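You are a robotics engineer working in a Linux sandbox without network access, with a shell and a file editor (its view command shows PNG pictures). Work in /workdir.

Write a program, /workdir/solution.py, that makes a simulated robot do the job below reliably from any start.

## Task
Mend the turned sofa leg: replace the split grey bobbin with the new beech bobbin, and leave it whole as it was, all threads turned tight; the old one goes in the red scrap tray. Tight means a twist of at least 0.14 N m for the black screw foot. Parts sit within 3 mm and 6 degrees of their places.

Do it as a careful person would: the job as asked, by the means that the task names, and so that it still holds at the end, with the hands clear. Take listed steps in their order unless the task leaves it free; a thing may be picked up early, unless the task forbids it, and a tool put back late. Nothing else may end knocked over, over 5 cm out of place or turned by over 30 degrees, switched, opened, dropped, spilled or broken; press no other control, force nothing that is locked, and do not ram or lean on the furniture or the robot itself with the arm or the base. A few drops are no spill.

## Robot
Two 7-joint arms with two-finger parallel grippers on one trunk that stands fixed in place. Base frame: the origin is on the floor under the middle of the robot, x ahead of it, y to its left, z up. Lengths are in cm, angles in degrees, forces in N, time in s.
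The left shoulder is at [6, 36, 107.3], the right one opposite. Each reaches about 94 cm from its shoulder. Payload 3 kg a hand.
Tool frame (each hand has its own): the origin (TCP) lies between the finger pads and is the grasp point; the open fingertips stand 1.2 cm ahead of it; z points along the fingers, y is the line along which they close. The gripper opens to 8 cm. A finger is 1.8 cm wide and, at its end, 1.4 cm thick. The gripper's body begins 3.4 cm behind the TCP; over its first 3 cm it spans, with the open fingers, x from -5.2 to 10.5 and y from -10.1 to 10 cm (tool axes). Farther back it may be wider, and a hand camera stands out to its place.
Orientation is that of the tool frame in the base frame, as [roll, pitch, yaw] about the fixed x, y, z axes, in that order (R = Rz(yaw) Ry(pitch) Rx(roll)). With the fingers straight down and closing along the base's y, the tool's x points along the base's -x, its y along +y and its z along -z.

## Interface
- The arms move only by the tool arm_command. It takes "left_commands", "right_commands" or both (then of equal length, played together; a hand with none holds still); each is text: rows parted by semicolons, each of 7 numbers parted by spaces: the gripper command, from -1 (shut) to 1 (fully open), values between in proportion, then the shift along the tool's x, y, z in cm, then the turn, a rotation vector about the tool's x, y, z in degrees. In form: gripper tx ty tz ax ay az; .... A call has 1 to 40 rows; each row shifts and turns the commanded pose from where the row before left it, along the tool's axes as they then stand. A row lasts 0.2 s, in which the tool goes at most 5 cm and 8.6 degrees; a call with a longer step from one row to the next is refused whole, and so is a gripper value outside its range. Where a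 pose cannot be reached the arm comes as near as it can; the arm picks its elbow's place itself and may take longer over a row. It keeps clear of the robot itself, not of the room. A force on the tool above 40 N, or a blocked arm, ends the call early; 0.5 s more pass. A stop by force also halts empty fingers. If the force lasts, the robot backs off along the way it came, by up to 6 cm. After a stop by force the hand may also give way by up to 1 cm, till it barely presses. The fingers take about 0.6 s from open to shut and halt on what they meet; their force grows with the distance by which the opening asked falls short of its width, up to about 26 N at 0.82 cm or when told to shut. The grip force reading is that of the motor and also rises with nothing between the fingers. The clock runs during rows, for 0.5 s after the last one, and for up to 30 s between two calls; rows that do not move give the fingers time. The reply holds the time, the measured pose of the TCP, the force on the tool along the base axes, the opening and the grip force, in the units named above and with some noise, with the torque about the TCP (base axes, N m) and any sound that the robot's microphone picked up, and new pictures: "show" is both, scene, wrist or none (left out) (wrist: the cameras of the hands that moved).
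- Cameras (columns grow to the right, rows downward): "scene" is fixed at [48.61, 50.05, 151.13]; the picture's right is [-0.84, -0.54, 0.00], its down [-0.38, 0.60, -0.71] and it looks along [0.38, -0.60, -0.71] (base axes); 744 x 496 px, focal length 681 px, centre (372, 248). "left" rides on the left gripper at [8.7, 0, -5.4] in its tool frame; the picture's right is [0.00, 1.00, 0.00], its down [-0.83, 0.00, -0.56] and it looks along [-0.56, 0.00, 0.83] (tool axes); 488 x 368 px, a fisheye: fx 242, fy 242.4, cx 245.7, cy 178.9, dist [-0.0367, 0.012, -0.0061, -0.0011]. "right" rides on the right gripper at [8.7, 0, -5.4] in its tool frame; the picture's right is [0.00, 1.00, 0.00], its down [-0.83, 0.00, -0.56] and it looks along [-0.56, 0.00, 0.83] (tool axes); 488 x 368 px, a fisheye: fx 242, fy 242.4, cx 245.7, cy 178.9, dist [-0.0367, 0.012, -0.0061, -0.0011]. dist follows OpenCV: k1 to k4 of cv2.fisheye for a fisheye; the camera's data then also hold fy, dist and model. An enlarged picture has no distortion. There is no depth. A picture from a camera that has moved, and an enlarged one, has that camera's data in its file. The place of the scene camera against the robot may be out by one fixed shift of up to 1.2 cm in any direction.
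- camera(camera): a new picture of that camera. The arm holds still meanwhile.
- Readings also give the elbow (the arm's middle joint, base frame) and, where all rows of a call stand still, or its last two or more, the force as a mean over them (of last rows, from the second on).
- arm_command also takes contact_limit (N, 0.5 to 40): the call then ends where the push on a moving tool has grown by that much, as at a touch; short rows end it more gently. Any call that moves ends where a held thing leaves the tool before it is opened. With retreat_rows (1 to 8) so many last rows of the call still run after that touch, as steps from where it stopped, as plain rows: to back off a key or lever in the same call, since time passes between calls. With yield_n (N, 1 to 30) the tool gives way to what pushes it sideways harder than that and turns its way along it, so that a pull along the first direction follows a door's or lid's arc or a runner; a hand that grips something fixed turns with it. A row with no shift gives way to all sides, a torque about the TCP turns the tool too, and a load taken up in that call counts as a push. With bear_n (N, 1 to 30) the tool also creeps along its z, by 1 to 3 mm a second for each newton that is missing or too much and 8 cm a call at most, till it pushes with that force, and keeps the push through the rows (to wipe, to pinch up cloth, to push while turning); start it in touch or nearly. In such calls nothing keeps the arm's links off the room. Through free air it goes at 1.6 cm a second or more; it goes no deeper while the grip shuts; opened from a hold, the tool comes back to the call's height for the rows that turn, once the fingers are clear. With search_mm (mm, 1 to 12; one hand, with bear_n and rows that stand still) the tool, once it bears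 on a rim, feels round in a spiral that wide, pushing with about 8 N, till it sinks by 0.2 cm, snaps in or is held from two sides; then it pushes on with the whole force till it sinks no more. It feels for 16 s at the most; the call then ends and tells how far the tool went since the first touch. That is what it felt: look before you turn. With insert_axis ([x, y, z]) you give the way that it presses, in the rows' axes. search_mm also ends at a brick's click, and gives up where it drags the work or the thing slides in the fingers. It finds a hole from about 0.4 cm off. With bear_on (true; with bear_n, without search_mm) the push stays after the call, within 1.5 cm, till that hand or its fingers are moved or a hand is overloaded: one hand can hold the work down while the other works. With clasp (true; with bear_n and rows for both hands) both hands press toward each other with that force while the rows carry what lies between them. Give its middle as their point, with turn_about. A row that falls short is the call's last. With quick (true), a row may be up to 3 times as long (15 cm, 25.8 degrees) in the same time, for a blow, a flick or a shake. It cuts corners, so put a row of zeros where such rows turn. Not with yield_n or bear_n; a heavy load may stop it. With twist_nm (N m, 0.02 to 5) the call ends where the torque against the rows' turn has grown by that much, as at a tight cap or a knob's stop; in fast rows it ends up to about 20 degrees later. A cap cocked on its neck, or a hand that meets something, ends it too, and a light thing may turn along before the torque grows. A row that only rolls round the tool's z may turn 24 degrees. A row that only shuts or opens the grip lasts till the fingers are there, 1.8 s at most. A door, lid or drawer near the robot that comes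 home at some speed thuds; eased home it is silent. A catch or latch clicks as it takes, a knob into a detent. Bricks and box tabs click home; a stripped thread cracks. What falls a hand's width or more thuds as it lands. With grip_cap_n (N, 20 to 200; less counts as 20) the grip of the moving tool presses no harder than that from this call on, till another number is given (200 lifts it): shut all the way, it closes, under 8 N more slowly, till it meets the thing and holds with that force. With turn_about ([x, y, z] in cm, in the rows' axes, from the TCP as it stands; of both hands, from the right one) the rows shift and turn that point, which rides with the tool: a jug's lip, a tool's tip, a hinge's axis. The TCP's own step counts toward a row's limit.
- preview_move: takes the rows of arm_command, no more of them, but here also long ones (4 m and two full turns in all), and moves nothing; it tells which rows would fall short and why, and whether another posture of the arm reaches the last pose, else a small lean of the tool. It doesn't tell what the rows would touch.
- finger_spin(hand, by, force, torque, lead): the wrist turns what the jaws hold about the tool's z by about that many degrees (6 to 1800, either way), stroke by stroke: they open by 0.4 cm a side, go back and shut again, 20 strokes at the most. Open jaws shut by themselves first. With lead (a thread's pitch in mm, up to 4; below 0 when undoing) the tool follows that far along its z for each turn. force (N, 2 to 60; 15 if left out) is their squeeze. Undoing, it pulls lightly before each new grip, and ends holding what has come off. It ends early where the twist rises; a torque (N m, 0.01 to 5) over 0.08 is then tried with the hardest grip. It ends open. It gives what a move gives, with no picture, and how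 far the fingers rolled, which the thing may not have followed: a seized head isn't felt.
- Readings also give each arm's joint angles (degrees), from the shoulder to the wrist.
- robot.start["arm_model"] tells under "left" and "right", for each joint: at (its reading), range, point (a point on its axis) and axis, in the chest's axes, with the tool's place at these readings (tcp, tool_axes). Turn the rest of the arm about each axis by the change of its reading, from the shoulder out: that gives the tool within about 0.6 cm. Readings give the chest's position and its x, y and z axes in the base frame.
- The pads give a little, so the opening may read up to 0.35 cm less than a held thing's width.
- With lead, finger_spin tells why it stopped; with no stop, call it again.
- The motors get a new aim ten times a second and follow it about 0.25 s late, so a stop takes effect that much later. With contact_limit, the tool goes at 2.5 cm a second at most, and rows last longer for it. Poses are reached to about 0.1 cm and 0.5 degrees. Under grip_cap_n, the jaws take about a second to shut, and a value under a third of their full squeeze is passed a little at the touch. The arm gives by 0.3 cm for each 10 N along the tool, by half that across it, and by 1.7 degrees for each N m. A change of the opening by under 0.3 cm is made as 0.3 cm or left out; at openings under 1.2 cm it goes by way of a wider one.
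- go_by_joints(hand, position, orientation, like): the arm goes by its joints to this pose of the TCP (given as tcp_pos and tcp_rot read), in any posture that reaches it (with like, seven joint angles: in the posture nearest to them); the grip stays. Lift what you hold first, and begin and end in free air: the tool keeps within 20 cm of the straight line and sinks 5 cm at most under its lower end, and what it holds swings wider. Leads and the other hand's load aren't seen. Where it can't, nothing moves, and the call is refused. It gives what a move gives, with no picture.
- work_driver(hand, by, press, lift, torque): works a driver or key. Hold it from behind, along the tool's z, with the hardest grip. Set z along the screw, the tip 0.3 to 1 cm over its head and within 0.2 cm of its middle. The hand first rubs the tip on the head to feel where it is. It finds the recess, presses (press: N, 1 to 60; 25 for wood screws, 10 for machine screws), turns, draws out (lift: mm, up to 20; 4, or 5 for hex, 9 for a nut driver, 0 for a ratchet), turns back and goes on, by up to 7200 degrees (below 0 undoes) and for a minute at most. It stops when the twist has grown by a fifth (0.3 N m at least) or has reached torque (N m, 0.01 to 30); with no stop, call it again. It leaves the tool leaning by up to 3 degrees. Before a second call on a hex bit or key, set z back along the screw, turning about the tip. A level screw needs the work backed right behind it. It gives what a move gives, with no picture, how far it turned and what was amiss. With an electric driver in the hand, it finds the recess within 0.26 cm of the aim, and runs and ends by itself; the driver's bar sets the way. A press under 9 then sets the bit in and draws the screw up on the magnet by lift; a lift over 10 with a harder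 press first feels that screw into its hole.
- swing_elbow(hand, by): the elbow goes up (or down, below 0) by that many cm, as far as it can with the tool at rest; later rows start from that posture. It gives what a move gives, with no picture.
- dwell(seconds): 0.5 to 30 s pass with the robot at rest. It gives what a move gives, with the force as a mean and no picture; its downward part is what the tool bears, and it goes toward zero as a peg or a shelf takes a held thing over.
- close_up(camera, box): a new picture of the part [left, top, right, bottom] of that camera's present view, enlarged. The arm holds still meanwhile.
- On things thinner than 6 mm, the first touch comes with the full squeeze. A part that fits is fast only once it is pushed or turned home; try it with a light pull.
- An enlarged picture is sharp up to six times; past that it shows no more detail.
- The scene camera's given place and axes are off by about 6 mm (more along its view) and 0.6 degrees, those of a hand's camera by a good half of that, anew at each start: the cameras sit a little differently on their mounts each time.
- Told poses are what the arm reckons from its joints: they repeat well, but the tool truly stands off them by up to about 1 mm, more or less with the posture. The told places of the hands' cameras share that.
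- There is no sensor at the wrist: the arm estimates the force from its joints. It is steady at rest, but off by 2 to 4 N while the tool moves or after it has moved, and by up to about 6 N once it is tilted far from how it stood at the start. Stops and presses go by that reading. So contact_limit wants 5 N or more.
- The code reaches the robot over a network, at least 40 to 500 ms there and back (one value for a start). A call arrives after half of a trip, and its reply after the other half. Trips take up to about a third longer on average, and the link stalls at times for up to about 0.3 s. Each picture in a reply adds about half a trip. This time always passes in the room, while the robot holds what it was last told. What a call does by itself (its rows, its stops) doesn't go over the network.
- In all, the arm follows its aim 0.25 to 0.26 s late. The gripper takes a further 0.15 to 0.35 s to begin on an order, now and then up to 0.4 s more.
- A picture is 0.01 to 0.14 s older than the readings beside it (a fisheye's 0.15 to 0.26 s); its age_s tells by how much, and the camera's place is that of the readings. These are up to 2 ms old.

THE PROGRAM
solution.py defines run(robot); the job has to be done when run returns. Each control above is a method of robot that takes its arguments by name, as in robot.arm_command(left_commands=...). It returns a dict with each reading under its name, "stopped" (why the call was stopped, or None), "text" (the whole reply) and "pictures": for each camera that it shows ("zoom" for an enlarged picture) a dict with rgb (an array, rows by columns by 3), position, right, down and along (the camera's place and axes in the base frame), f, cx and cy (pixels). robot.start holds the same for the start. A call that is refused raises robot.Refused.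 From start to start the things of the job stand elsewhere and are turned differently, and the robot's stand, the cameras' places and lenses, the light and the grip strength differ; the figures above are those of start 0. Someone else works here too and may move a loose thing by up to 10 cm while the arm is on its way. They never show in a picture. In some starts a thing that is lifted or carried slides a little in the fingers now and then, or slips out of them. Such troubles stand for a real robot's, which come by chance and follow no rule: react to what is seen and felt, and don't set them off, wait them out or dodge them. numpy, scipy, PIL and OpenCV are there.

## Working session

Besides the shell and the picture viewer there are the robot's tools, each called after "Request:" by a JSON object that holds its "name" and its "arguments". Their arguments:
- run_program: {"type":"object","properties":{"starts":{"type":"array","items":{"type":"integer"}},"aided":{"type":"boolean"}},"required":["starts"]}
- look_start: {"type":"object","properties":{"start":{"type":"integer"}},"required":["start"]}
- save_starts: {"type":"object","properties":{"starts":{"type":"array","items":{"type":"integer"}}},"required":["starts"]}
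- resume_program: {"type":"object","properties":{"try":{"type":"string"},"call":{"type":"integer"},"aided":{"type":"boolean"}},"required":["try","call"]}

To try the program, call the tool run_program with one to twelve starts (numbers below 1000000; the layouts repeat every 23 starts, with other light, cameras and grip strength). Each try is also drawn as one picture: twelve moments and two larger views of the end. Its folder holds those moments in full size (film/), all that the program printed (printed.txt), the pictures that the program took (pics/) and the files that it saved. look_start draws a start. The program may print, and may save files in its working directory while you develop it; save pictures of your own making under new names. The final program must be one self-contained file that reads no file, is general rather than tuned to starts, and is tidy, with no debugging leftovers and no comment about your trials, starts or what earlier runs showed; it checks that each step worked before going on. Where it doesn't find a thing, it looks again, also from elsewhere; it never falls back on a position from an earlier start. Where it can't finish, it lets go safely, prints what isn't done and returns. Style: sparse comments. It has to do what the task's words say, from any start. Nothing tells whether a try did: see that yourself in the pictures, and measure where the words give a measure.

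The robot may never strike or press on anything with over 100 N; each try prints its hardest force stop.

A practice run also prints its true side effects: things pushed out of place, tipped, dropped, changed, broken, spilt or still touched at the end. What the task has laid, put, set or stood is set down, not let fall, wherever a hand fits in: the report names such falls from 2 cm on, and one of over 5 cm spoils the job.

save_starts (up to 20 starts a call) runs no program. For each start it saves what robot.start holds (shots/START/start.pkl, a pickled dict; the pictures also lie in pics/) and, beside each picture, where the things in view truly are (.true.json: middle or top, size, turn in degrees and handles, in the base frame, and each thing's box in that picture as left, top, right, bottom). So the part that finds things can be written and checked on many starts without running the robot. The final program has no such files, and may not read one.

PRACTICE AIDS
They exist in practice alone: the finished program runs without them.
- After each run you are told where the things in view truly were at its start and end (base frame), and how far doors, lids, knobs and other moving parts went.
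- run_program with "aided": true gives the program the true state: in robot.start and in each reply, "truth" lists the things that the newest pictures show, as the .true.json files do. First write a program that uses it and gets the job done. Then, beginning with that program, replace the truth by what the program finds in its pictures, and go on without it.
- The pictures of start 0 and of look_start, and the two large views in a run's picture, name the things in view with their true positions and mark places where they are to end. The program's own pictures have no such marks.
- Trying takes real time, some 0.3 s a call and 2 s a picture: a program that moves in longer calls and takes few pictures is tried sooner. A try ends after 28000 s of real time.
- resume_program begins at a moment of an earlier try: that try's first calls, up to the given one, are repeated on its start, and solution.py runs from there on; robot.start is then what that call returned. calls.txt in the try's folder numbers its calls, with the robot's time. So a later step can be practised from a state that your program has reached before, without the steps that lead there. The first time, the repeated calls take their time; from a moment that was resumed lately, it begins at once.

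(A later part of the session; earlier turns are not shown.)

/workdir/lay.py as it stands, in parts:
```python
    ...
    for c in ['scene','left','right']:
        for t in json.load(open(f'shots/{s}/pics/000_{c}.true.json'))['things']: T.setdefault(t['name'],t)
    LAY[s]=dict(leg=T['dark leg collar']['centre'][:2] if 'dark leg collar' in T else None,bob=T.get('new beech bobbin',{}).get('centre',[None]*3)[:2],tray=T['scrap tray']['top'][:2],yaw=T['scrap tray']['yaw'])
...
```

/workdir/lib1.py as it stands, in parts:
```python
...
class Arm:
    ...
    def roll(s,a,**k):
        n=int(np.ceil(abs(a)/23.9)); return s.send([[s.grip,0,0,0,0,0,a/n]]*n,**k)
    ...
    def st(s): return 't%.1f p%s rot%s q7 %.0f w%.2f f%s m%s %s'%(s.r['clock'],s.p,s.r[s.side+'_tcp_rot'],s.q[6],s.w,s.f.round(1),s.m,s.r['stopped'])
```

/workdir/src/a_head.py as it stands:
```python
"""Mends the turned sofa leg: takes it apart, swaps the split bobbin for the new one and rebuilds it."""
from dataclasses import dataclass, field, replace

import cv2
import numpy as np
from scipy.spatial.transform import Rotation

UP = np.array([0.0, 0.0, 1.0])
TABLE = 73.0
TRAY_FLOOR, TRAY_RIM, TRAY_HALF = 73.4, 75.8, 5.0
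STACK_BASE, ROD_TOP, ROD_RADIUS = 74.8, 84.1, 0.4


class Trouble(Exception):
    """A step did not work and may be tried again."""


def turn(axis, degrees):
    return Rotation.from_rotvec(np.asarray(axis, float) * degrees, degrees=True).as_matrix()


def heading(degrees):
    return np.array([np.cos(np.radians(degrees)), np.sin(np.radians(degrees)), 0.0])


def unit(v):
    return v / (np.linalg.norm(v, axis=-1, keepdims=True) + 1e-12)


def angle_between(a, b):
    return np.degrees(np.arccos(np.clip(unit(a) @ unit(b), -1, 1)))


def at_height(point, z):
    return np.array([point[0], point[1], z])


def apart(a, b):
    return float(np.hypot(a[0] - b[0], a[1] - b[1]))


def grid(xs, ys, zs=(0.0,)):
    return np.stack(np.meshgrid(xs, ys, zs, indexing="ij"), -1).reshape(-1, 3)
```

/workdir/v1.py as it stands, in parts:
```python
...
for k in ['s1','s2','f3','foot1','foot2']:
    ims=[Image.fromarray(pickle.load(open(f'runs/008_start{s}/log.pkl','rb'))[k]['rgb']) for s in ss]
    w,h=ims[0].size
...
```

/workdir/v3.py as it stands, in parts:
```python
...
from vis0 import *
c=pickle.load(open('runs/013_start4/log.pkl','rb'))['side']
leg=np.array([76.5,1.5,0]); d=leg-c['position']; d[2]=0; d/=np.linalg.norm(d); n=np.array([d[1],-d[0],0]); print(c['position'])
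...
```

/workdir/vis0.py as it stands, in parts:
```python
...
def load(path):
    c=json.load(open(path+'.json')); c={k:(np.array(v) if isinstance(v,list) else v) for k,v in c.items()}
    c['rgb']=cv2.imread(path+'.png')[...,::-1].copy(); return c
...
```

```bash
cd /workdir; cat > v5.py <<'E'
import pickle,numpy as np
for f in ['013_start4','008_start4','008_start0']:
  d=pickle.load(open(f'runs/{f}/log.pkl','rb'))
  for k,c in d.items():
    if isinstance(c,dict) and 'rgb' in c:
        R=c['R']; print(f,k,(R.T@(c['position']-c['tcp'])).round(3),(R.T@c['along']).round(4),(R.T@c['right']).round(4))
E
python3 v5.py
```

```text
013_start4 L1.5 [ 8.591e+00 -3.000e-03 -5.305e+00] [-5.620e-01 -8.000e-04  8.271e-01] [2.e-04 1.e+00 1.e-03]
013_start4 L4 [ 8.591e+00 -3.000e-03 -5.305e+00] [-5.620e-01 -8.000e-04  8.271e-01] [1.e-04 1.e+00 9.e-04]
013_start4 L7 [ 8.591e+00 -3.000e-03 -5.305e+00] [-5.620e-01 -7.000e-04  8.271e-01] [2.e-04 1.e+00 9.e-04]
013_start4 R1.5 [ 8.809  0.059 -5.394] [-0.5618 -0.001   0.8273] [9.0e-04 1.0e+00 1.9e-03]
013_start4 R4 [ 8.809  0.05  -5.394] [-5.619e-01  3.000e-04  8.273e-01] [9.e-04 1.e+00 2.e-04]
013_start4 R7 [ 8.809  0.05  -5.394] [-5.619e-01  4.000e-04  8.272e-01] [9.e-04 1.e+00 2.e-04]
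013_start4 side [ 8.619  0.115 -5.284] [-0.5617  0.001   0.8273] [-4.0e-04  1.0e+00 -1.5e-03]
008_start4 s1 [ 8.782 -0.015 -5.288] [-5.632e-01 -5.000e-04  8.263e-01] [0.0047 0.9999 0.0039]
008_start4 s2 [ 8.772  0.03  -5.44 ] [-0.5615 -0.0009  0.8275] [-5.e-04  1.e+00  9.e-04]
008_start4 f3 [ 8.777  0.043 -5.435] [-0.5612 -0.001   0.8278] [-4.0000e-04  1.0001e+00  1.1000e-03]
008_start4 foot1 [ 8.726  0.206 -5.34 ] [-0.5619  0.001   0.8273] [-7.0000e-04  1.0001e+00 -1.8000e-03]
008_start4 foot2 [ 8.765  0.074 -5.371] [-5.618e-01  2.000e-04  8.273e-01] [4.e-04 1.e+00 1.e-04]
008_start0 s1 [ 8.801  0.056 -5.361] [-0.5636 -0.0017  0.826 ] [-4.4e-03  1.0e+00 -9.0e-04]
008_start0 s2 [ 8.785  0.037 -5.385] [-0.5617 -0.0011  0.8273] [-1.6e-03  1.0e+00  2.0e-04]
008_start0 f3 [ 8.788  0.056 -5.396] [-0.5616 -0.0014  0.8274] [-1.7e-03  1.0e+00  5.0e-04]
008_start0 foot1 [ 8.787 -0.015 -5.412] [-5.613e-01  4.000e-04  8.276e-01] [-0.0012  0.9999 -0.0012]
008_start0 foot2 [ 8.81   0.039 -5.427] [-5.626e-01 -2.000e-04  8.268e-01] [-1.6e-03  1.0e+00 -9.0e-04]
```

```bash
cd /workdir; cat > src/b_vision.py <<'E'


# ---------------------------------------------------------------- pictures

CAMERA_PLACE = np.array([8.7, 0.0, -5.4])
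CAMERA_AXES = np.array([[0.0, 1.0, 0.0], [-0.8272, 0.0, -0.5619], [-0.5619, 0.0, 0.8272]])


class View:
    """An enlarged picture of a hand camera, placed by the tool's pose and the camera's place on it."""

    def __init__(self, picture, tcp, mount):
        self.axes = np.array([picture["right"], picture["down"], picture["along"]], float)
        self.tcp, self.tool = tcp, self.axes.T @ CAMERA_AXES
        self.eye = tcp + self.tool @ mount
        self.f, self.centre = picture["f"], np.array([picture["cx"], picture["cy"]]) - 0.5
        self.rgb = np.asarray(picture["rgb"], np.float32)
        self.size = np.array(self.rgb.shape[1::-1])
        tone = cv2.GaussianBlur(np.log(self.rgb + 30), (0, 0), 0.9)
        self.slopes = [cv2.Sobel(tone, cv2.CV_32F, *d, ksize=3) / 8 for d in ((1, 0), (0, 1))]
        self.open = np.ones(self.rgb.shape[:2], np.float32)

    def project(self, points):
        local = (points - self.eye) @ self.axes.T
        return self.centre + self.f * local[..., :2] / np.maximum(local[..., 2:], 0.1)

    def rays(self, pixels):
        flat = (pixels - self.centre) / self.f
        return np.concatenate([flat, np.ones_like(flat[..., :1])], -1) @ self.axes

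    def pixels_per_cm(self, point):
        return self.f / max((point - self.eye) @ self.axes[2], 0.1)

    @staticmethod
    def sample(image, pixels):
        flat = np.asarray(pixels, np.float32).reshape(-1, 2)
        rows = np.pad(flat, ((0, -len(flat) % 1024), (0, 0))).reshape(-1, 1024, 2)
        values = cv2.remap(image, rows, None, cv2.INTER_LINEAR).reshape(-1, *image.shape[2:])
        return values[:len(flat)].reshape(*pixels.shape[:-1], *image.shape[2:])

    def sees(self, pixels):
        return self.sample(self.open, pixels) > 0.99

    def contrast(self, pixels, normals):
        """The colour step across each normal, less what runs along the edge."""
        dx, dy = (self.sample(s, pixels) for s in self.slopes)
        nx, ny = normals[..., :1], normals[..., 1:]
        across = np.linalg.norm(dx * nx + dy * ny, axis=-1)
        return np.maximum(across - np.linalg.norm(dy * nx - dx * ny, axis=-1), 0)

    def edge_normals(self, points, tangents):
        pixels = self.project(points)
        along = unit(self.project(points + 0.01 * tangents) - pixels)
        return pixels, np.stack([along[..., 1], -along[..., 0]], -1)

    def hide(self, boxes, origin, axes):
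        """Marks what lies behind the boxes (n x 3 x 2, in the given frame) as unseen."""
        pixels = (grid(np.arange(0, self.size[0], 4), np.arange(0, self.size[1], 4))[:, :2] + 1.5)
        ways = (self.rays(pixels) @ axes)[:, None, :, None]
        reach = (boxes - ((self.eye - origin) @ axes)[:, None]) / np.where(abs(ways) < 1e-9, 1e-9, ways)
        enter, leave = reach.min(-1).max(-1), reach.max(-1).min(-1)
        hit = ((enter < leave) & (enter > 0)).any(1).reshape(-1, len(np.arange(0, self.size[1], 4))).T
        self.open *= 1 - cv2.resize(hit.astype(np.float32), tuple(self.size), interpolation=cv2.INTER_NEAREST)


def edge_scores(view, points, tangents, shifts):
    """For each shift of the model edges: how well the picture bears them out, and the share in sight."""
    normals = view.edge_normals(points, tangents)[1]
    pixels = view.project(points + shifts[:, None])
    seen = view.sees(pixels)
    strength = view.contrast(pixels, normals)
    return (seen * strength / (strength + 0.02)).sum(1) / (seen.sum(1) + 0.15 * len(points)), seen.mean(1)


def fit_edges(view, edges, place, axes, spread, ranges=(5, 3, 2, 2)):
    """Pulls a model onto the picture's edges; spread bounds its shift (cm) and turn (degrees) per base axis.

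    Returns the place, the axes and the share of the visible model edges that were found.
    """
    scale = np.r_[spread[:3], np.radians(spread[3:])]
    total, share = np.zeros(6), 0.0
    for limit in ranges:
        points, tangents = edges(view, place, axes)
        pixels, normals = view.edge_normals(points, tangents)
        steps = np.arange(-limit - 1, limit + 1.01, 0.5)
        profile = view.contrast(pixels[:, None] + steps[:, None] * normals[:, None], normals[:, None])
        peaks = (profile[:, 1:-1] >= profile[:, :-2]) & (profile[:, 1:-1] > profile[:, 2:])
        best = 1 + np.argmax(peaks * np.sqrt(profile[:, 1:-1]) * np.exp(-(steps[1:-1] / limit) ** 2), 1)
        rows = np.arange(len(best))
        before, peak, after = (profile[rows, best + k] for k in (-1, 0, 1))
        miss = steps[best] + np.clip(0.25 * (after - before) / (2 * peak - before - after + 1e-9), -0.5, 0.5)
        seen = view.sees(pixels)
        trust = seen * peaks[rows, best - 1] * np.clip(peak / 0.02 - 0.2, 0, 1)
        pull = np.stack([((view.project(points + 0.01 * e) - pixels) * normals).sum(1) for e in np.eye(3)], 1) / 0.01
        design = np.c_[pull, np.cross(points - place, pull)] * scale
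        step = np.zeros(6)
        for _ in range(6):
            weight = trust / (1 + ((miss - design @ step) / (0.4 * limit)) ** 2) ** 2
            step = np.linalg.solve(design.T @ (design * weight[:, None]) + np.eye(6),
                                   design.T @ (weight * miss) - total)
        total += step
        share = float(((abs(miss - design @ step) < 1.3) * (trust > 0.4)).sum() / max(seen.sum(), 0.4 * len(seen)))
        place = place + step[:3] * scale[:3]
        axes = Rotation.from_rotvec(step[3:] * scale[3:]).as_matrix() @ axes
    return place, axes, share


def segments(ends, count):
    ends = np.asarray(ends, float)
    part = (np.arange(count) + 0.5)[:, None, None] / count
    points = ends[:, 0] + part * (ends[:, 1] - ends[:, 0])
    return points.reshape(-1, 3), np.tile(unit(ends[:, 1] - ends[:, 0]), (count, 1))


def circle(radius, height, count):
    angle = np.linspace(0, 2 * np.pi, count, endpoint=False)
    points = np.c_[radius * np.cos(angle), radius * np.sin(angle), np.full(count, height)]
    return points, np.c_[-np.sin(angle), np.cos(angle), np.zeros(count)]


def rigid(points, tangents):
    return lambda view, place, axes: (place + points @ axes.T, tangents @ axes.T)
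E
cat > v4.py <<'E'
import pickle,numpy as np,cv2
from scipy.optimize import least_squares
exec(open('src/a_head.py').read()+open('src/b_vision.py').read())
d=pickle.load(open('runs/008_start4/log.pkl','rb'))
V={k:View(d[k],d[k]['tcp'],CAMERA_PLACE) for k in ['f3','foot1']}
obs=[('f3',-1,dict(B=(93,163),C=(71,246.5),D=(80,246.5),E=(96,307),F=(145,306),A=(151.5,164))),('f3',1,dict(A=(321.5,163),B=(378,162.5),C=(397,246.5),D=(388.5,247),E=(374,307.5),F=(326,306))),
('foot1',-1,dict(A=(90.5,209),B=(29,208),D=(5,293.5),E=(29.5,356),F=(80.5,355))),('foot1',1,dict(A=(382,208),B=(439,207),C=(470.5,294.5),D=(461.5,295),E=(440.5,356.5),F=(389.5,355)))]
def pts(x,h,s):
    a,b,c,dd,e,f,zr=x[:7]; X=x[10]
    M=dict(A=(X,h+a,1.2),B=(X,h+b,1.2),C=(X,h+c,zr),D=(X,h+dd,zr),E=(-X,h+e,zr),F=(-X,h+f,zr))
    return {k:np.array([v[0],s*v[1],v[2]]) for k,v in M.items()}
def res(x):
    r=[]
    for k,s,o in obs:
        v=V[k]; M=pts(x,d[k]['w']/2,s)
        for n,uv in o.items(): r+=list(v.project(v.tcp+v.tool@(M[n]+x[7:10]))+.5-uv)
    return np.array(r)
o=least_squares(res,[0,1,1.1,1,1,0,-.8,0,0,0,.88]); print(o.x.round(3),o.fun.round(1))
E
python3 v4.py
```

```text
[-0.041  0.949  0.958  0.832  0.836  0.018 -0.341 -0.309 -0.182 -0.063
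  0.869] [ 0.8  0.1 -0.1  0.4 -0.7  0.4 -0.2 -0.4 -0.1  0.6 -0.1 -0.9 -1.6  0.1
 -0.5  0.6  0.3  0.4  0.4 -0.1  0.8 -0.9 -0.2  0.6 -1.6 -1.   0.7 -0.
  1.   0.6  0.4 -0.4 -0.1  0.6 -0.3 -0.   1.9  1.  -0.5 -0.4 -0.1 -0.9
 -0.5 -0.9  0.   0.6]
```

```bash
cd /workdir; cat > src/c_parts.py <<'E'


# ---------------------------------------------------------------- the things of the job

@dataclass(eq=False)
class Part:
    """A turned part: its outline as (radius, height) pairs, and its colour as a multiple of the table's."""
    name: str
    outline: tuple
    colour: tuple
    bored: bool = True
    reversible: bool = True
    centre: np.ndarray = None
    axis: np.ndarray = field(default_factory=UP.copy)
    where: str = "leg"

    def __post_init__(self):
        profile = np.array(self.outline, float)
        self.radius, self.height = profile.max(0)
        self.profile = profile - [0, self.height / 2]
        self.skin = np.vstack([circle(r, z, 40)[0] for r, z in self.profile])

    def rest_height(self, axis):
        """Height of the middle over what the part lies on."""
        return float(np.max(self.profile @ [np.hypot(*axis[:2]), -axis[2]]))

    def silhouette(self, view, place, axes, count=80):
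        skin = place + self.skin @ axes.T
        pixels = view.project(skin)
        loop = cv2.convexHull(pixels.astype(np.float32), returnPoints=False)[:, 0]
        loop = np.r_[loop, loop[0]]
        run = np.r_[0, np.cumsum(np.linalg.norm(np.diff(pixels[loop], axis=0), axis=1))]
        stops = np.linspace(0, run[-1], count, endpoint=False)
        points = np.stack([np.interp(stops, run, skin[loop, k]) for k in range(3)], 1)
        return points, unit(np.roll(points, -1, 0) - np.roll(points, 1, 0))

    def bore(self, view, place, axes, count=32):
        """The two rims of the bore's mouth on the face that is turned to the camera."""
        facing = unit(view.eye - place) @ axes[:, 2]
        if abs(facing) < 0.6 or (facing > 0 and not self.bored):
            return np.zeros((0, 3)), np.zeros((0, 3))
        rims = [circle(r, np.sign(facing) * (self.height / 2 - sunk), count) for r, sunk in ((0.45, 0.1), (0.55, 0))]
        return rigid(*map(np.vstack, zip(*rims)))(view, place, axes)

    def edges(self, view, place, axes):
        return tuple(map(np.vstack, zip(self.silhouette(view, place, axes), self.bore(view, place, axes))))


def leg_parts():
    """The new bobbin, and the leg's parts from the bottom up."""
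    def mirrored(half, height):
        return tuple(half) + tuple((r, height - z) for r, z in reversed(half) if z < height / 2)

    bobbin = mirrored([(1.75, 0), (2.15, 0.36), (2.41, 0.77), (2.5, 1.25)], 2.5)
    baluster = ((1.55, 0), (1.95, 0.4), (2.1, 0.9), (1.99, 1.5), (1.68, 2.1), (1.25, 2.6))
    return Part("new bobbin", bobbin, (1.25, 1.15, 1.05), where="table"), [
        Part("split bobbin", bobbin, (0.55, 0.65, 0.85)),
        Part("collar", mirrored([(2.0, 0), (2.2, 0.2)], 1.0), (0.55, 0.45, 0.5)),
        Part("baluster", baluster, (0.9, 1.1, 1.35), reversible=False),
        Part("bead", mirrored([(1.2, 0), (1.5, 0.17), (1.65, 0.37), (1.7, 0.6)], 1.2), (1.25, 1.55, 2.0)),
        Part("ferrule", mirrored([(1.2, 0), (1.3, 0.1)], 1.0), (1.0, 0.9, 0.25)),
        Part("foot", mirrored([(1.2, 0), (1.57, 0.3)], 1.8), (0.28, 0.34, 0.45), bored=False, reversible=False)]


def axes_along(axis):
    side = unit(np.cross(axis, [0.36, 0.48, 0.8]))
    return np.c_[side, np.cross(axis, side), axis]


def pad_edges(opening):
    ends = np.array([[(0.87, 0.1, 1.2), (0.87, 0.8, 1.2)], [(0.87, 0.95, 1.0), (0.87, 0.96, -0.25)],
                     [(0.7, 0.83, -0.34), (-0.75, 0.83, -0.34)], [(-0.87, 0.15, -0.34), (-0.87, 0.72, -0.34)]])
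    ends[..., 1] += opening / 2
    return segments(np.vstack([ends, ends * [1, -1, 1]]), 10)


def camera_mount(view, opening):
    """Where the camera truly sits on the hand, from where it sees the finger pads."""
    edges = rigid(*pad_edges(opening))
    flat = np.arange(-0.9, 0.91, 0.05)
    shifts = grid(flat, flat, np.arange(-1.2, 1.21, 0.15)) @ view.axes
    best = shifts[np.argmax(edge_scores(view, *edges(view, view.tcp, view.tool), shifts)[0])]
    place, _, share = fit_edges(view, edges, view.tcp + best, view.tool, [1, 1, 1, 0, 0, 0])
    return (view.eye - place) @ view.tool, share
E
cat > dev.py <<'E'
import pickle,glob,json,time
exec(''.join(open(f).read() for f in sorted(glob.glob('/workdir/src/[a-e]_*.py'))))
def draw(view,sets,scale=1):
    im=cv2.resize(view.rgb.astype(np.uint8),None,fx=scale,fy=scale,interpolation=cv2.INTER_CUBIC)
    for k,P in enumerate(sets):
        for u in view.project(P): cv2.circle(im,tuple(np.round((u+.5)*scale-.5).astype(int).tolist()),1,[(0,255,0),(255,0,255),(0,255,255)][k%3],-1)
    return im
def sheet(ims,cols,path='/workdir/my/a.png'):
    h,w=ims[0].shape[:2]; M=np.zeros((h*-(-len(ims)//cols),w*cols,3),np.uint8)
    for i,im in enumerate(ims): M[i//cols*h:i//cols*h+im.shape[0],i%cols*w:i%cols*w+im.shape[1]]=im
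    cv2.imwrite(path,M[...,::-1])
np.set_printoptions(precision=2,suppress=True,linewidth=170)
E
cat > v6.py <<'E'
from dev import *
new,stack=leg_parts(); foot=stack[-1]; ims=[]; E=[]
for s in [0,2,3,4,5,8,10,13,17,18,21,22]:
    d=pickle.load(open(f'runs/008_start{s}/log.pkl','rb')); t=time.time()
    m,sh=camera_mount(View(d['f3'],d['f3']['tcp'],CAMERA_PLACE),d['f3']['w']); t=time.time()-t
    m2,sh2=camera_mount(View(d['foot1'],d['foot1']['tcp'],CAMERA_PLACE),d['foot1']['w'])
    out=[]
    for k in ['foot1','foot2']:
        v=View(d[k],d[k]['tcp'],m); p0=np.r_[d['leg'][:2],84.1]
        sft=grid(*[np.arange(-.6,.6,.04)]*2); p=p0+sft[np.argmax(edge_scores(v,*foot.edges(v,p0,np.eye(3)),sft)[0])]
        p,_,s1=fit_edges(v,foot.edges,p,np.eye(3),[1,1,1,0,0,0]); out+=[p-p0,round(s1,2)]
    print(s,m-CAMERA_PLACE,round(sh,2),m2-m,round(sh2,2),*out,round(t,2)); E.append(np.r_[m-CAMERA_PLACE,m2-m,out[0],out[2]])
print(np.mean(E,0),np.std(E,0))
d=pickle.load(open(f'runs/013_start4/log.pkl','rb'))
for k in d:
    if k!='side': m,sh=camera_mount(View(d[k],d[k]['tcp'],CAMERA_PLACE),d[k]['w']); print(k,m-CAMERA_PLACE,sh)
E
python3 v6.py
```

```text
0 [-0.08  0.01  0.23] 1.0 [-0.05  0.01  0.02] 0.87 [ 0.12  0.09 -0.24] 0.81 [ 0.17  0.1  -0.27] 0.75 0.66
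2 [ 0.15 -0.01 -0.07] 0.94 [-0.04 -0.    0.01] 0.89 [ 0.19  0.02 -0.22] 0.84 [ 0.22  0.06 -0.25] 0.8 0.45
3 [0.1  0.07 0.19] 0.99 [-0.05 -0.    0.03] 0.99 [ 0.01  0.08 -0.17] 0.86 [ 0.15  0.06 -0.31] 0.78 0.54
4 [0.29 0.19 0.08] 1.0 [-0.03 -0.    0.01] 0.99 [ 0.12  0.19 -0.18] 0.84 [ 0.18  0.08 -0.27] 0.81 0.42
5 [-0.09  0.52  0.04] 1.0 [ 0.06 -0.04 -0.05] 0.71 [ 0.1   0.13 -0.13] 0.85 [ 0.13  0.17 -0.18] 0.8 0.42
8 [-0.24  0.31 -0.11] 0.88 [-0.04 -0.    0.04] 0.85 [ 0.11 -0.   -0.3 ] 0.81 [ 0.06  0.22 -0.27] 0.75 0.41
10 [-0.03 -0.04 -0.42] 1.0 [-0.03 -0.    0.01] 0.85 [ 0.13  0.07 -0.25] 0.86 [ 0.14  0.12 -0.23] 0.82 0.36
13 [-0.53 -0.37  0.73] 0.8 [ 0.2   0.1  -0.12] 0.72 [ 0.25  0.22 -0.06] 0.82 [ 0.12  0.11 -0.24] 0.72 0.35
17 [0.02 0.04 0.21] 1.0 [-0.02 -0.    0.02] 0.86 [ 0.18 -0.03 -0.3 ] 0.82 [ 0.14  0.01 -0.29] 0.76 0.36
18 [0.17 0.09 0.31] 1.0 [-0.02  0.    0.02] 1.0 [ 0.13  0.02 -0.21] 0.86 [ 0.13  0.05 -0.26] 0.79 0.43
21 [ 0.1  -0.14  0.4 ] 1.0 [-0.01  0.    0.  ] 1.0 [ 0.07  0.09 -0.26] 0.89 [ 0.07  0.07 -0.27] 0.8 0.44
22 [-0.34  0.31  0.51] 1.0 [ 0.06 -0.04 -0.04] 0.98 [ 0.16  0.1  -0.08] 0.81 [ 0.25 -0.05 -0.3 ] 0.78 0.44
[-0.04  0.08  0.18  0.    0.   -0.    0.13  0.08 -0.2   0.15  0.08 -0.26] [0.22 0.22 0.29 0.07 0.03 0.04 0.06 0.07 0.07 0.05 0.07 0.03]
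L1.5 [ 0.26  0.18 -0.38] 1.0
L4 [ 0.24  0.18 -0.37] 1.0
L7 [ 0.2   0.18 -0.34] 0.9875
R1.5 [0.32 0.19 0.07] 1.0
R4 [0.28 0.18 0.09] 1.0
R7 [0.26 0.18 0.11] 1.0
```

```bash
cd /workdir; python3 - <<'E'
s=open('src/c_parts.py').read()
a=s.index('    ends = np.array([[(0.87, 0.1'); b=s.index('    ends[..., 1] +=')
s=s[:a]+'''    ends = np.array([[(0.87, 0.1, 0.98), (0.87, 0.8, 0.98)], [(0.87, 0.93, 0.78), (0.87, 0.94, -0.47)],
                     [(0.7, 0.81, -0.56), (-0.75, 0.81, -0.56)], [(-0.87, 0.15, -0.56), (-0.87, 0.7, -0.56)]])
'''+s[b:]
open('src/c_parts.py','w').write(s)
E
cat >> v6.py <<'E'
ims=[]
for s in [13,8]:
  d=pickle.load(open(f'runs/008_start{s}/log.pkl','rb'))
  for k in ['f3','foot1']:
    m,sh=camera_mount(View(d[k],d[k]['tcp'],CAMERA_PLACE),d[k]['w']); v=View(d[k],d[k]['tcp'],m)
    ims.append(draw(v,[rigid(*pad_edges(d[k]['w']))(v,v.tcp,v.tool)[0]],2)[240:780])
sheet(ims,2)
E
python3 v6.py | tail -8
```

```text
22 [-0.41  0.31  0.33] 0.81 [ 0.12 -0.05 -0.07] 0.92 [0.01 0.03 0.02] 0.82 [ 0.09 -0.13 -0.21] 0.78 0.31
[-0.11  0.08 -0.    0.02 -0.   -0.01 -0.02  0.   -0.11  0.    0.01 -0.18] [0.22 0.22 0.29 0.05 0.02 0.03 0.06 0.07 0.08 0.05 0.07 0.04]
L1.5 [ 0.13  0.18 -0.53] 0.875
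L4 [ 0.18  0.18 -0.55] 0.975
L7 [ 0.16  0.18 -0.53] 0.9375
R1.5 [ 0.25  0.19 -0.1 ] 1.0
R4 [ 0.22  0.18 -0.09] 1.0
R7 [ 0.23  0.18 -0.09] 0.9875
```

View /workdir/my/a.png

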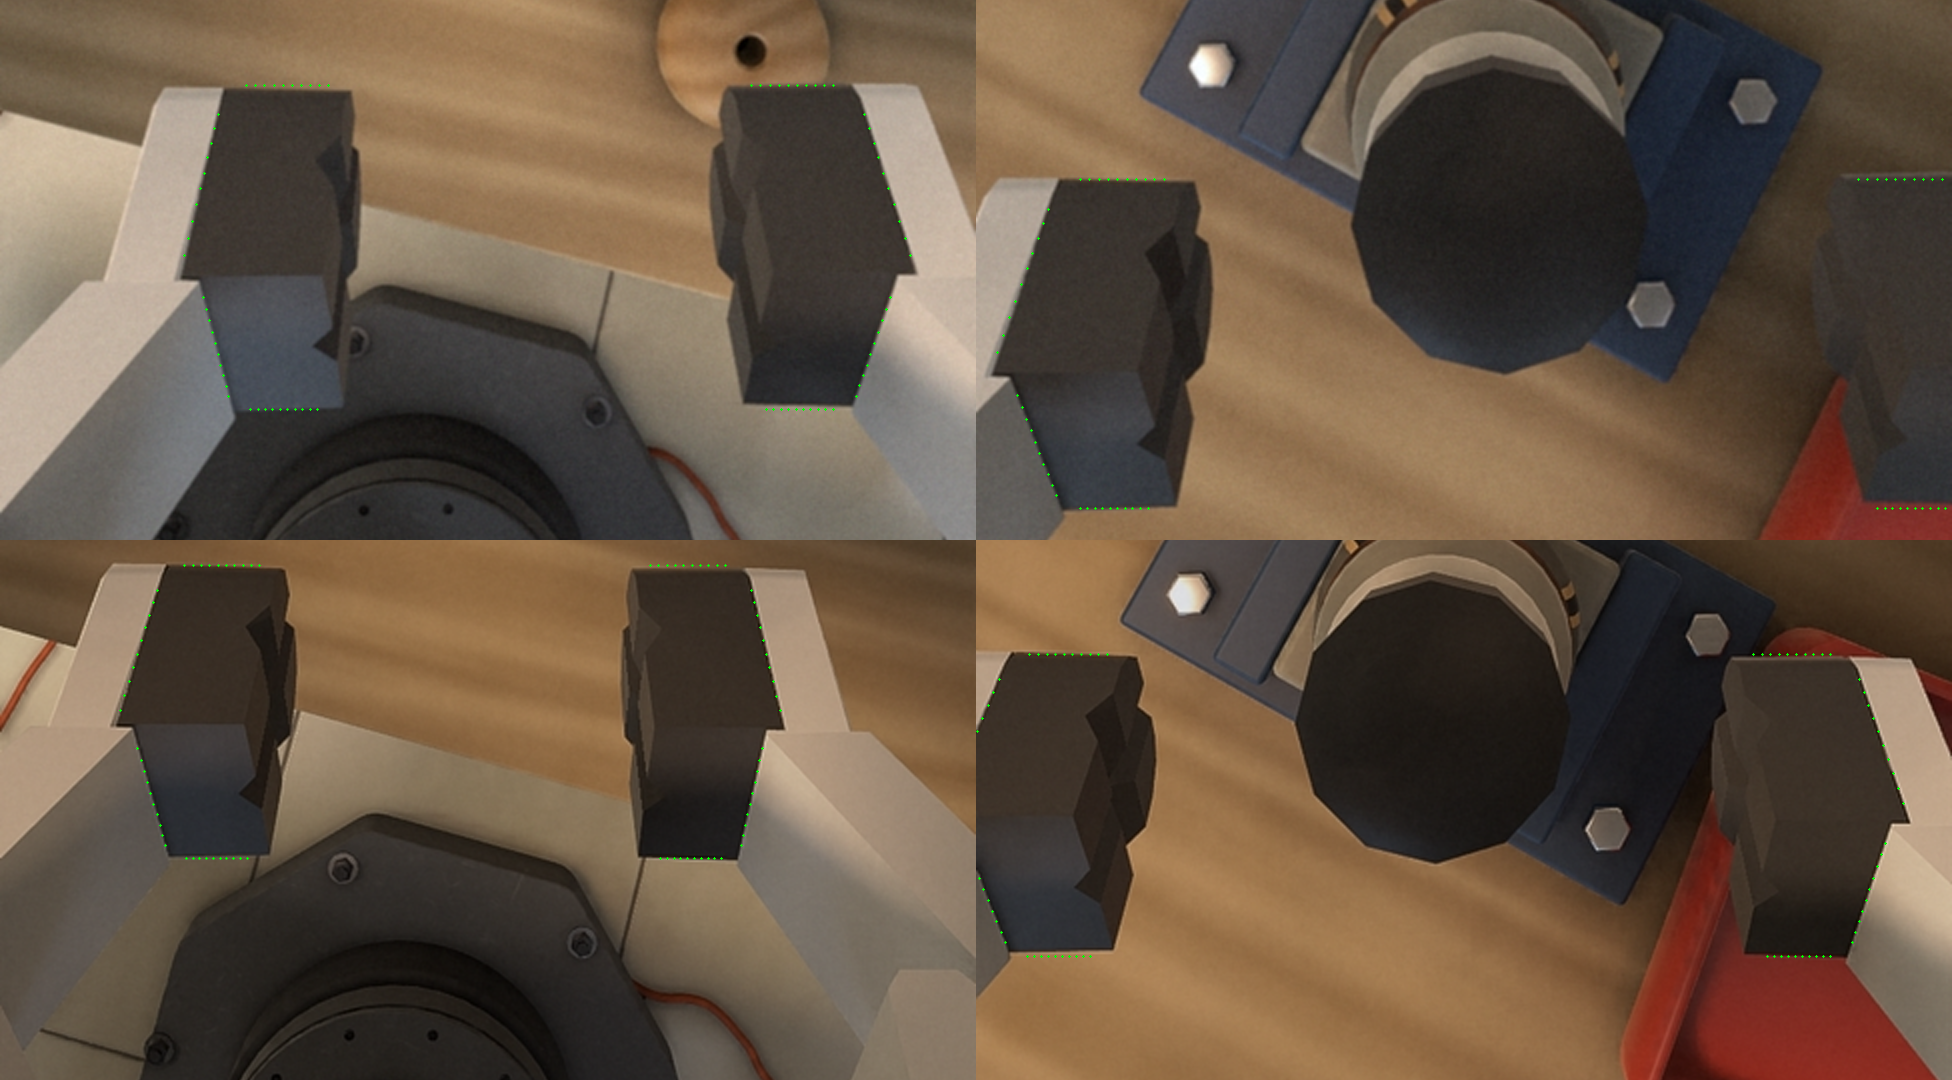

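```bash
cd /workdir; python3 - <<'E'
s=open('src/b_vision.py').read()
s=s.replace('''CAMERA_PLACE = np.array([8.7, 0.0, -5.4])
CAMERA_AXES = np.array([[0.0, 1.0, 0.0], [-0.8272, 0.0, -0.5619], [-0.5619, 0.0, 0.8272]])
''','''CAMERA_AXES = np.array([[0.0, 1.0, 0.0], [-0.8272, 0.0, -0.5619], [-0.5619, 0.0, 0.8272]])
NOMINAL_MOUNT = (np.array([8.7, 0.0, -5.4]), CAMERA_AXES)
''')
s=s.replace('''        self.axes = np.array([picture["right"], picture["down"], picture["along"]], float)
        self.tcp, self.tool = tcp, self.axes.T @ CAMERA_AXES
        self.eye = tcp + self.tool @ mount
''','''        self.tcp, self.tool = tcp, np.array([picture["right"], picture["down"], picture["along"]]).T @ CAMERA_AXES
        self.eye, self.axes = tcp + self.tool @ mount[0], mount[1] @ self.tool.T
''')
open('src/b_vision.py','w').write(s)
s=open('src/c_parts.py').read()
s=s.replace('''    place, _, share = fit_edges(view, edges, view.tcp + best, view.tool, [1, 1, 1, 0, 0, 0])
    return (view.eye - place) @ view.tool, share''','''    place, axes, share = fit_edges(view, edges, view.tcp + best, view.tool, [1, 1, 1, 0, 0, 0.5])
    return ((view.eye - place) @ axes, view.axes @ axes), share''')
open('src/c_parts.py','w').write(s)
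E
cat > v7.py <<'E'
from dev import *
from scipy.optimize import least_squares
D=[pickle.load(open(f'runs/008_start{s}/log.pkl','rb'))['f3'] for s in [0,2,3,4,5,8,10,13,17,18,21,22]]
d=pickle.load(open(f'runs/013_start4/log.pkl','rb')); D+=[d[k] for k in d if k!='side']
RES=[]
for c in D:
    m,sh=camera_mount(View(c,c['tcp'],NOMINAL_MOUNT),c['w']); v=View(c,c['tcp'],m)
    P,T=rigid(*pad_edges(c['w']))(v,v.tcp,v.tool); u,n=v.edge_normals(P,T); st=np.arange(-3,3.01,.1)
    pr=v.contrast(u[:,None]+st[:,None]*n[:,None],n[:,None]); off=st[pr.argmax(1)]/v.pixels_per_cm(v.tcp)
    o=np.median(off.reshape(10,2,4),0); RES.append((o[0]-o[1])/2); print(m[0]-NOMINAL_MOUNT[0],round(sh,2),end='; ')
print(); print(np.round(np.median(RES,0)*10,2),'mm',np.std(RES,0)*10, n[:4])
E
python3 v7.py
```

```text
[-0.15  0.02  0.05] 0.86; [ 0.07 -0.   -0.25] 0.75; [0.04 0.07 0.01] 0.99; [ 0.2   0.19 -0.1 ] 0.78; [-0.15  0.51 -0.14] 0.85; [-0.31  0.3  -0.29] 0.76; [-0.12 -0.03 -0.59] 0.75; [-0.59 -0.35  0.55] 0.76; [-0.05  0.02  0.02] 0.9; [0.11 0.1  0.12] 1.0; [ 0.02 -0.14  0.22] 0.79; [-0.41  0.31  0.33] 0.82; [ 0.13  0.18 -0.53] 0.85; [ 0.17  0.18 -0.55] 1.0; [ 0.15  0.17 -0.54] 0.96; [ 0.25  0.19 -0.1 ] 1.0; [ 0.22  0.18 -0.09] 0.99; [ 0.23  0.18 -0.09] 0.96; 
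[-0.21  0.02  0.    0.03] mm [0.09 0.04 0.02 0.06] [[-0.   -1.  ]
 [ 0.91 -0.41]
 [ 0.9   0.43]
 [-0.   -1.  ]]
```

```bash
cd /workdir; sed -i 's/(0.87, 0.1, 0.98), (0.87, 0.8, 0.98)/(0.87, 0.1, 0.95), (0.87, 0.8, 0.95)/' src/c_parts.py; ls runs/007_start1/pics | head -4; cat > v8.py <<'E'
from dev import *
from vis0 import load
new,stack=leg_parts(); PT={p.name:p for p in [new]+stack}
def V(f,m):
    c=load(f); R=np.array([c['right'],c['down'],c['along']]).T@CAMERA_AXES; return View(c,c['position']-R@NOMINAL_MOUNT[0],m)
m,sh=camera_mount(V('runs/006_start1/pics/074_zoom',NOMINAL_MOUNT),5.0); print(m[0],sh)
names={'new':'new bobbin','split':'split bobbin','collar':'collar','baluster':'baluster','bead':'bead','ferrule':'ferrule'}
ims=[]
for f in sorted(glob.glob('runs/00[67]_start1/pics/*_zoom.png')):
    f=f[:-4]; v=V(f,m)
    try: T=json.load(open(f+'.true.json'))['things']
    except Exception as e: print(e); break
    for t in T:
        for k,n in names.items():
            if k in t['name'] and 'centre' in t and np.linalg.norm(np.array(t['centre'])-v.tcp)<1.6 and v.tcp[2]>84.8:
                part=PT[n]; p0=v.tcp+[.09,.05,-1.68+part.height/2]
                sft=grid(np.arange(-.8,.8,.04),[0],np.arange(-.8,.8,.08))@v.tool.T
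                p=p0+sft[np.argmax(edge_scores(v,*part.edges(v,p0,np.eye(3)),sft)[0])]
                p,A,s1=fit_edges(v,part.edges,p,np.eye(3),[.3,.3,.3,5,5,0],(6,4,3,2,2))
                print(f[5:8],f[-8:-5],n,p-p0,p-t['centre'],'tilt',round(angle_between(A[:,2],UP),1),t['tilt'],round(s1,2))
                if len(ims)<4 or t['tilt']>3: ims.append(draw(v,[part.edges(v,p,A)[0]]))
sheet(ims[:8],4)
E
python3 v8.py
```

```text
127_zoom.json
127_zoom.png
138_zoom.json
138_zoom.png
[ 8.76 -0.01 -5.82] 1.0
[Errno 2] No such file or directory: 'runs/006_start1/pics/056_zoom.true.json'Traceback (most recent call last):
  File "/workdir/v8.py", line 22, in <module>
    sheet(ims[:8],4)
    ~~~~~^^^^^^^^^^^
  File "/workdir/dev.py", line 9, in sheet
    h,w=ims[0].shape[:2]; M=np.zeros((h*-(-len(ims)//cols),w*cols,3),np.uint8)
        ~~~^^^
IndexError: list index out of range
```

```bash
cd /workdir; python3 - <<'E'
s=open('v8.py').read()
a=s.index('for f in sorted'); 
s=s[:a]+'''L=[('006',63,'ferrule'),('006',81,'bead'),('006',99,'baluster'),('006',117,'collar'),('006',135,'split bobbin')]+[('007',k,'new bobbin') for k in [138,141,147,151,158,166,173]]+[('007',k,'collar') for k in [186,189,193]]+[('007',k,'baluster') for k in [206,209,215]]+[('007',k,'bead') for k in [228,231,235,242,250,257,264]]+[('007',k,'ferrule') for k in [277,280,284,291,298,306,311]]
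for r,k,n in L:
    v=V(f'runs/{r}_start1/pics/{k:03d}_zoom',m); part=PT[n]; p0=v.tcp+[.09,.05,-1.68+part.height/2]
    sft=grid(np.arange(-.8,.8,.04),[-.05,0,.05],np.arange(-.8,.8,.08))@v.tool.T
    p=p0+sft[np.argmax(edge_scores(v,*part.edges(v,p0,np.eye(3)),sft)[0])]
    p,A,s1=fit_edges(v,part.edges,p,np.eye(3),[.3,.3,.3,5,5,0],(6,4,3,2,2))
    H=np.c_[heading(28),heading(118),UP]
    print(r,k,n,(p-p0)@H,'tilt',np.degrees(A[:,2]@H)[:2].round(1),round(s1,2))
    if k in(63,81,99,117,141,158,250,298): ims.append(draw(v,[part.edges(v,p,A)[0]]))
sheet(ims,4)
'''
open('v8.py','w').write(s)
E
python3 v8.py; grep -v "^   err" runs/007_start1/printed.txt | sed -n 4,40p | sed 's/.*(\[/([/' | cut -c1-60 | tr '\n' ' '
```

```text
[ 8.76 -0.01 -5.82] 1.0
006 63 ferrule [ 0.07 -0.    0.08] tilt [0.2 0.4] 0.93
006 81 bead [ 0.09 -0.01  0.15] tilt [0.4 1. ] 0.81
006 99 baluster [ 0.04 -0.01 -0.12] tilt [-0.9  0.6] 0.94
006 117 collar [0.03 0.01 0.1 ] tilt [ 0.8 -0.4] 0.88
006 135 split bobbin [ 0.13 -0.    0.01] tilt [0.9 0.1] 0.83
007 138 new bobbin [-0.01 -0.    0.16] tilt [ 0.5 -0.9] 0.92
007 141 new bobbin [ 0.  -0.   0.1] tilt [-0.4 -0.8] 0.89
007 147 new bobbin [ 0.  -0.   0.1] tilt [-0.3 -0.9] 0.88
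007 151 new bobbin [ 0.   -0.    0.09] tilt [-0.4 -0.7] 0.88
007 158 new bobbin [ 0.  -0.   0.1] tilt [-0.5 -0.8] 0.87
007 166 new bobbin [ 0.   -0.    0.05] tilt [ 2.1 -0.4] 0.77
007 173 new bobbin [-0.    0.    0.05] tilt [ 2.4 -0.5] 0.78
007 186 collar [0.08 0.   0.14] tilt [ 0.3 -0.4] 0.89
007 189 collar [ 0.07 -0.    0.11] tilt [ 0.4 -0.1] 0.88
007 193 collar [0.08 0.02 0.01] tilt [ 0.1 -3.4] 0.69
007 206 baluster [0.04 0.   0.06] tilt [-0.7 -0.4] 0.89
007 209 baluster [ 0.05 -0.    0.04] tilt [-1.2 -0. ] 0.92
007 215 baluster [ 0.04 -0.01  0.04] tilt [-1.1 -0.1] 0.92
007 228 bead [ 0.11 -0.01  0.2 ] tilt [ 0.6 -1.1] 0.8
007 231 bead [ 0.11 -0.01  0.2 ] tilt [ 0.4 -1.4] 0.89
007 235 bead [ 0.08  0.01 -0.2 ] tilt [-1.8 -1.4] 0.63
007 242 bead [ 0.13 -0.01  0.25] tilt [-0.  -2.2] 0.87
007 250 bead [ 0.13 -0.01  0.24] tilt [-0.1 -2.6] 0.85
007 257 bead [ 0.13 -0.01  0.25] tilt [ 1.  -2.7] 0.85
007 264 bead [ 0.13 -0.01  0.25] tilt [ 1.  -2.6] 0.86
007 277 ferrule [ 0.11 -0.01  0.08] tilt [0.  0.1] 0.91
007 280 ferrule [ 0.1  -0.01  0.04] tilt [ 0.1 -0.1] 0.9
007 284 ferrule [ 0.1  -0.01  0.02] tilt [ 0.3 -0. ] 0.91
007 291 ferrule [ 0.09 -0.01  0.02] tilt [1.  0.4] 0.81
007 298 ferrule [ 0.1  -0.01  0.04] tilt [ 0.6 -0.3] 0.85
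007 306 ferrule [ 0.1  -0.01  0.02] tilt [0.5 0.2] 0.92
007 311 ferrule [ 0.06 -0.01 -0.25] tilt [-2.  -1.1] 0.7
([67.4, 11.1, 74.3], -21.0, 1) ([76.6, 1.6, 86.2], -21.0, 1) ([76.6, 1.7, 85.3], -21.0, 1) ([76.4, 1.5, 84.4], -21.0, 1) ([76.4, 1.9, 85.3], -21.0, 1) ([76.8, 1.7, 85.3], -21.0, 4) ([76.5, 1.6, 84.4], -21.0, 4)  seat [76.49  1.37 78.96] stopped in row 14 (right hand): th ([76.5, 1.5, 78.5], -21.0, 0) ([66.0, 18.1, 73.5], -90.0, 0) ([76.6, 1.7, 85.6], -90.0, 0) ([76.6, 1.6, 84.4], -89.0, 5)  seat [76.36  1.38 81.98] stopped in row 9 (right hand): the ([76.5, 1.5, 80.3], -89.0, 0) ([66.1, -0.9, 74.3], -89.0, 0) ([76.5, 1.7, 86.3], -89.0, 0) ([76.5, 1.5, 84.5], -89.0, 0)  seat [76.48  1.36 82.44] stopped in row 7 (right hand): the ([76.5, 1.5, 82.1], -89.0, 0) ([59.0, 13.2, 73.7], -89.0, 1) ([76.5, 1.5, 85.7], -89.0, 2) ([76.8, 1.8, 84.6], -87.0, 11) ([76.4, 1.5, 84.0], -84.0, 3) ([76.4, 1.9, 84.7], -83.0, 3) ([76.9, 1.8, 84.7], -83.0, 3) ([76.6, 1.6, 84.5], -83.0, 3)  seat [76.41  1.35 85.34] stopped in row 2 (right hand): the ([76.5, 1.5, 84.0], -82.0, 0) ([60.0, 6.2, 73.5], -89.0, 0) ([76.5, 1.7, 85.4], -89.0, 0) ([76.7, 1.7, 85.1], -89.0, 0) ([76.3, 1.5, 85.1], -89.0, 0) ([76.5, 2.0, 85.1], -89.0, 0) ([76.9, 1.8, 85.1], -89.0, 1) ([76.6, 1.7, 85.1], -89.0, 0)  seat [76.42  1.47 86.27] stopped in row 3 (right hand): the ([76.5, 1.7, 85.1], -89.0, 0) 
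```

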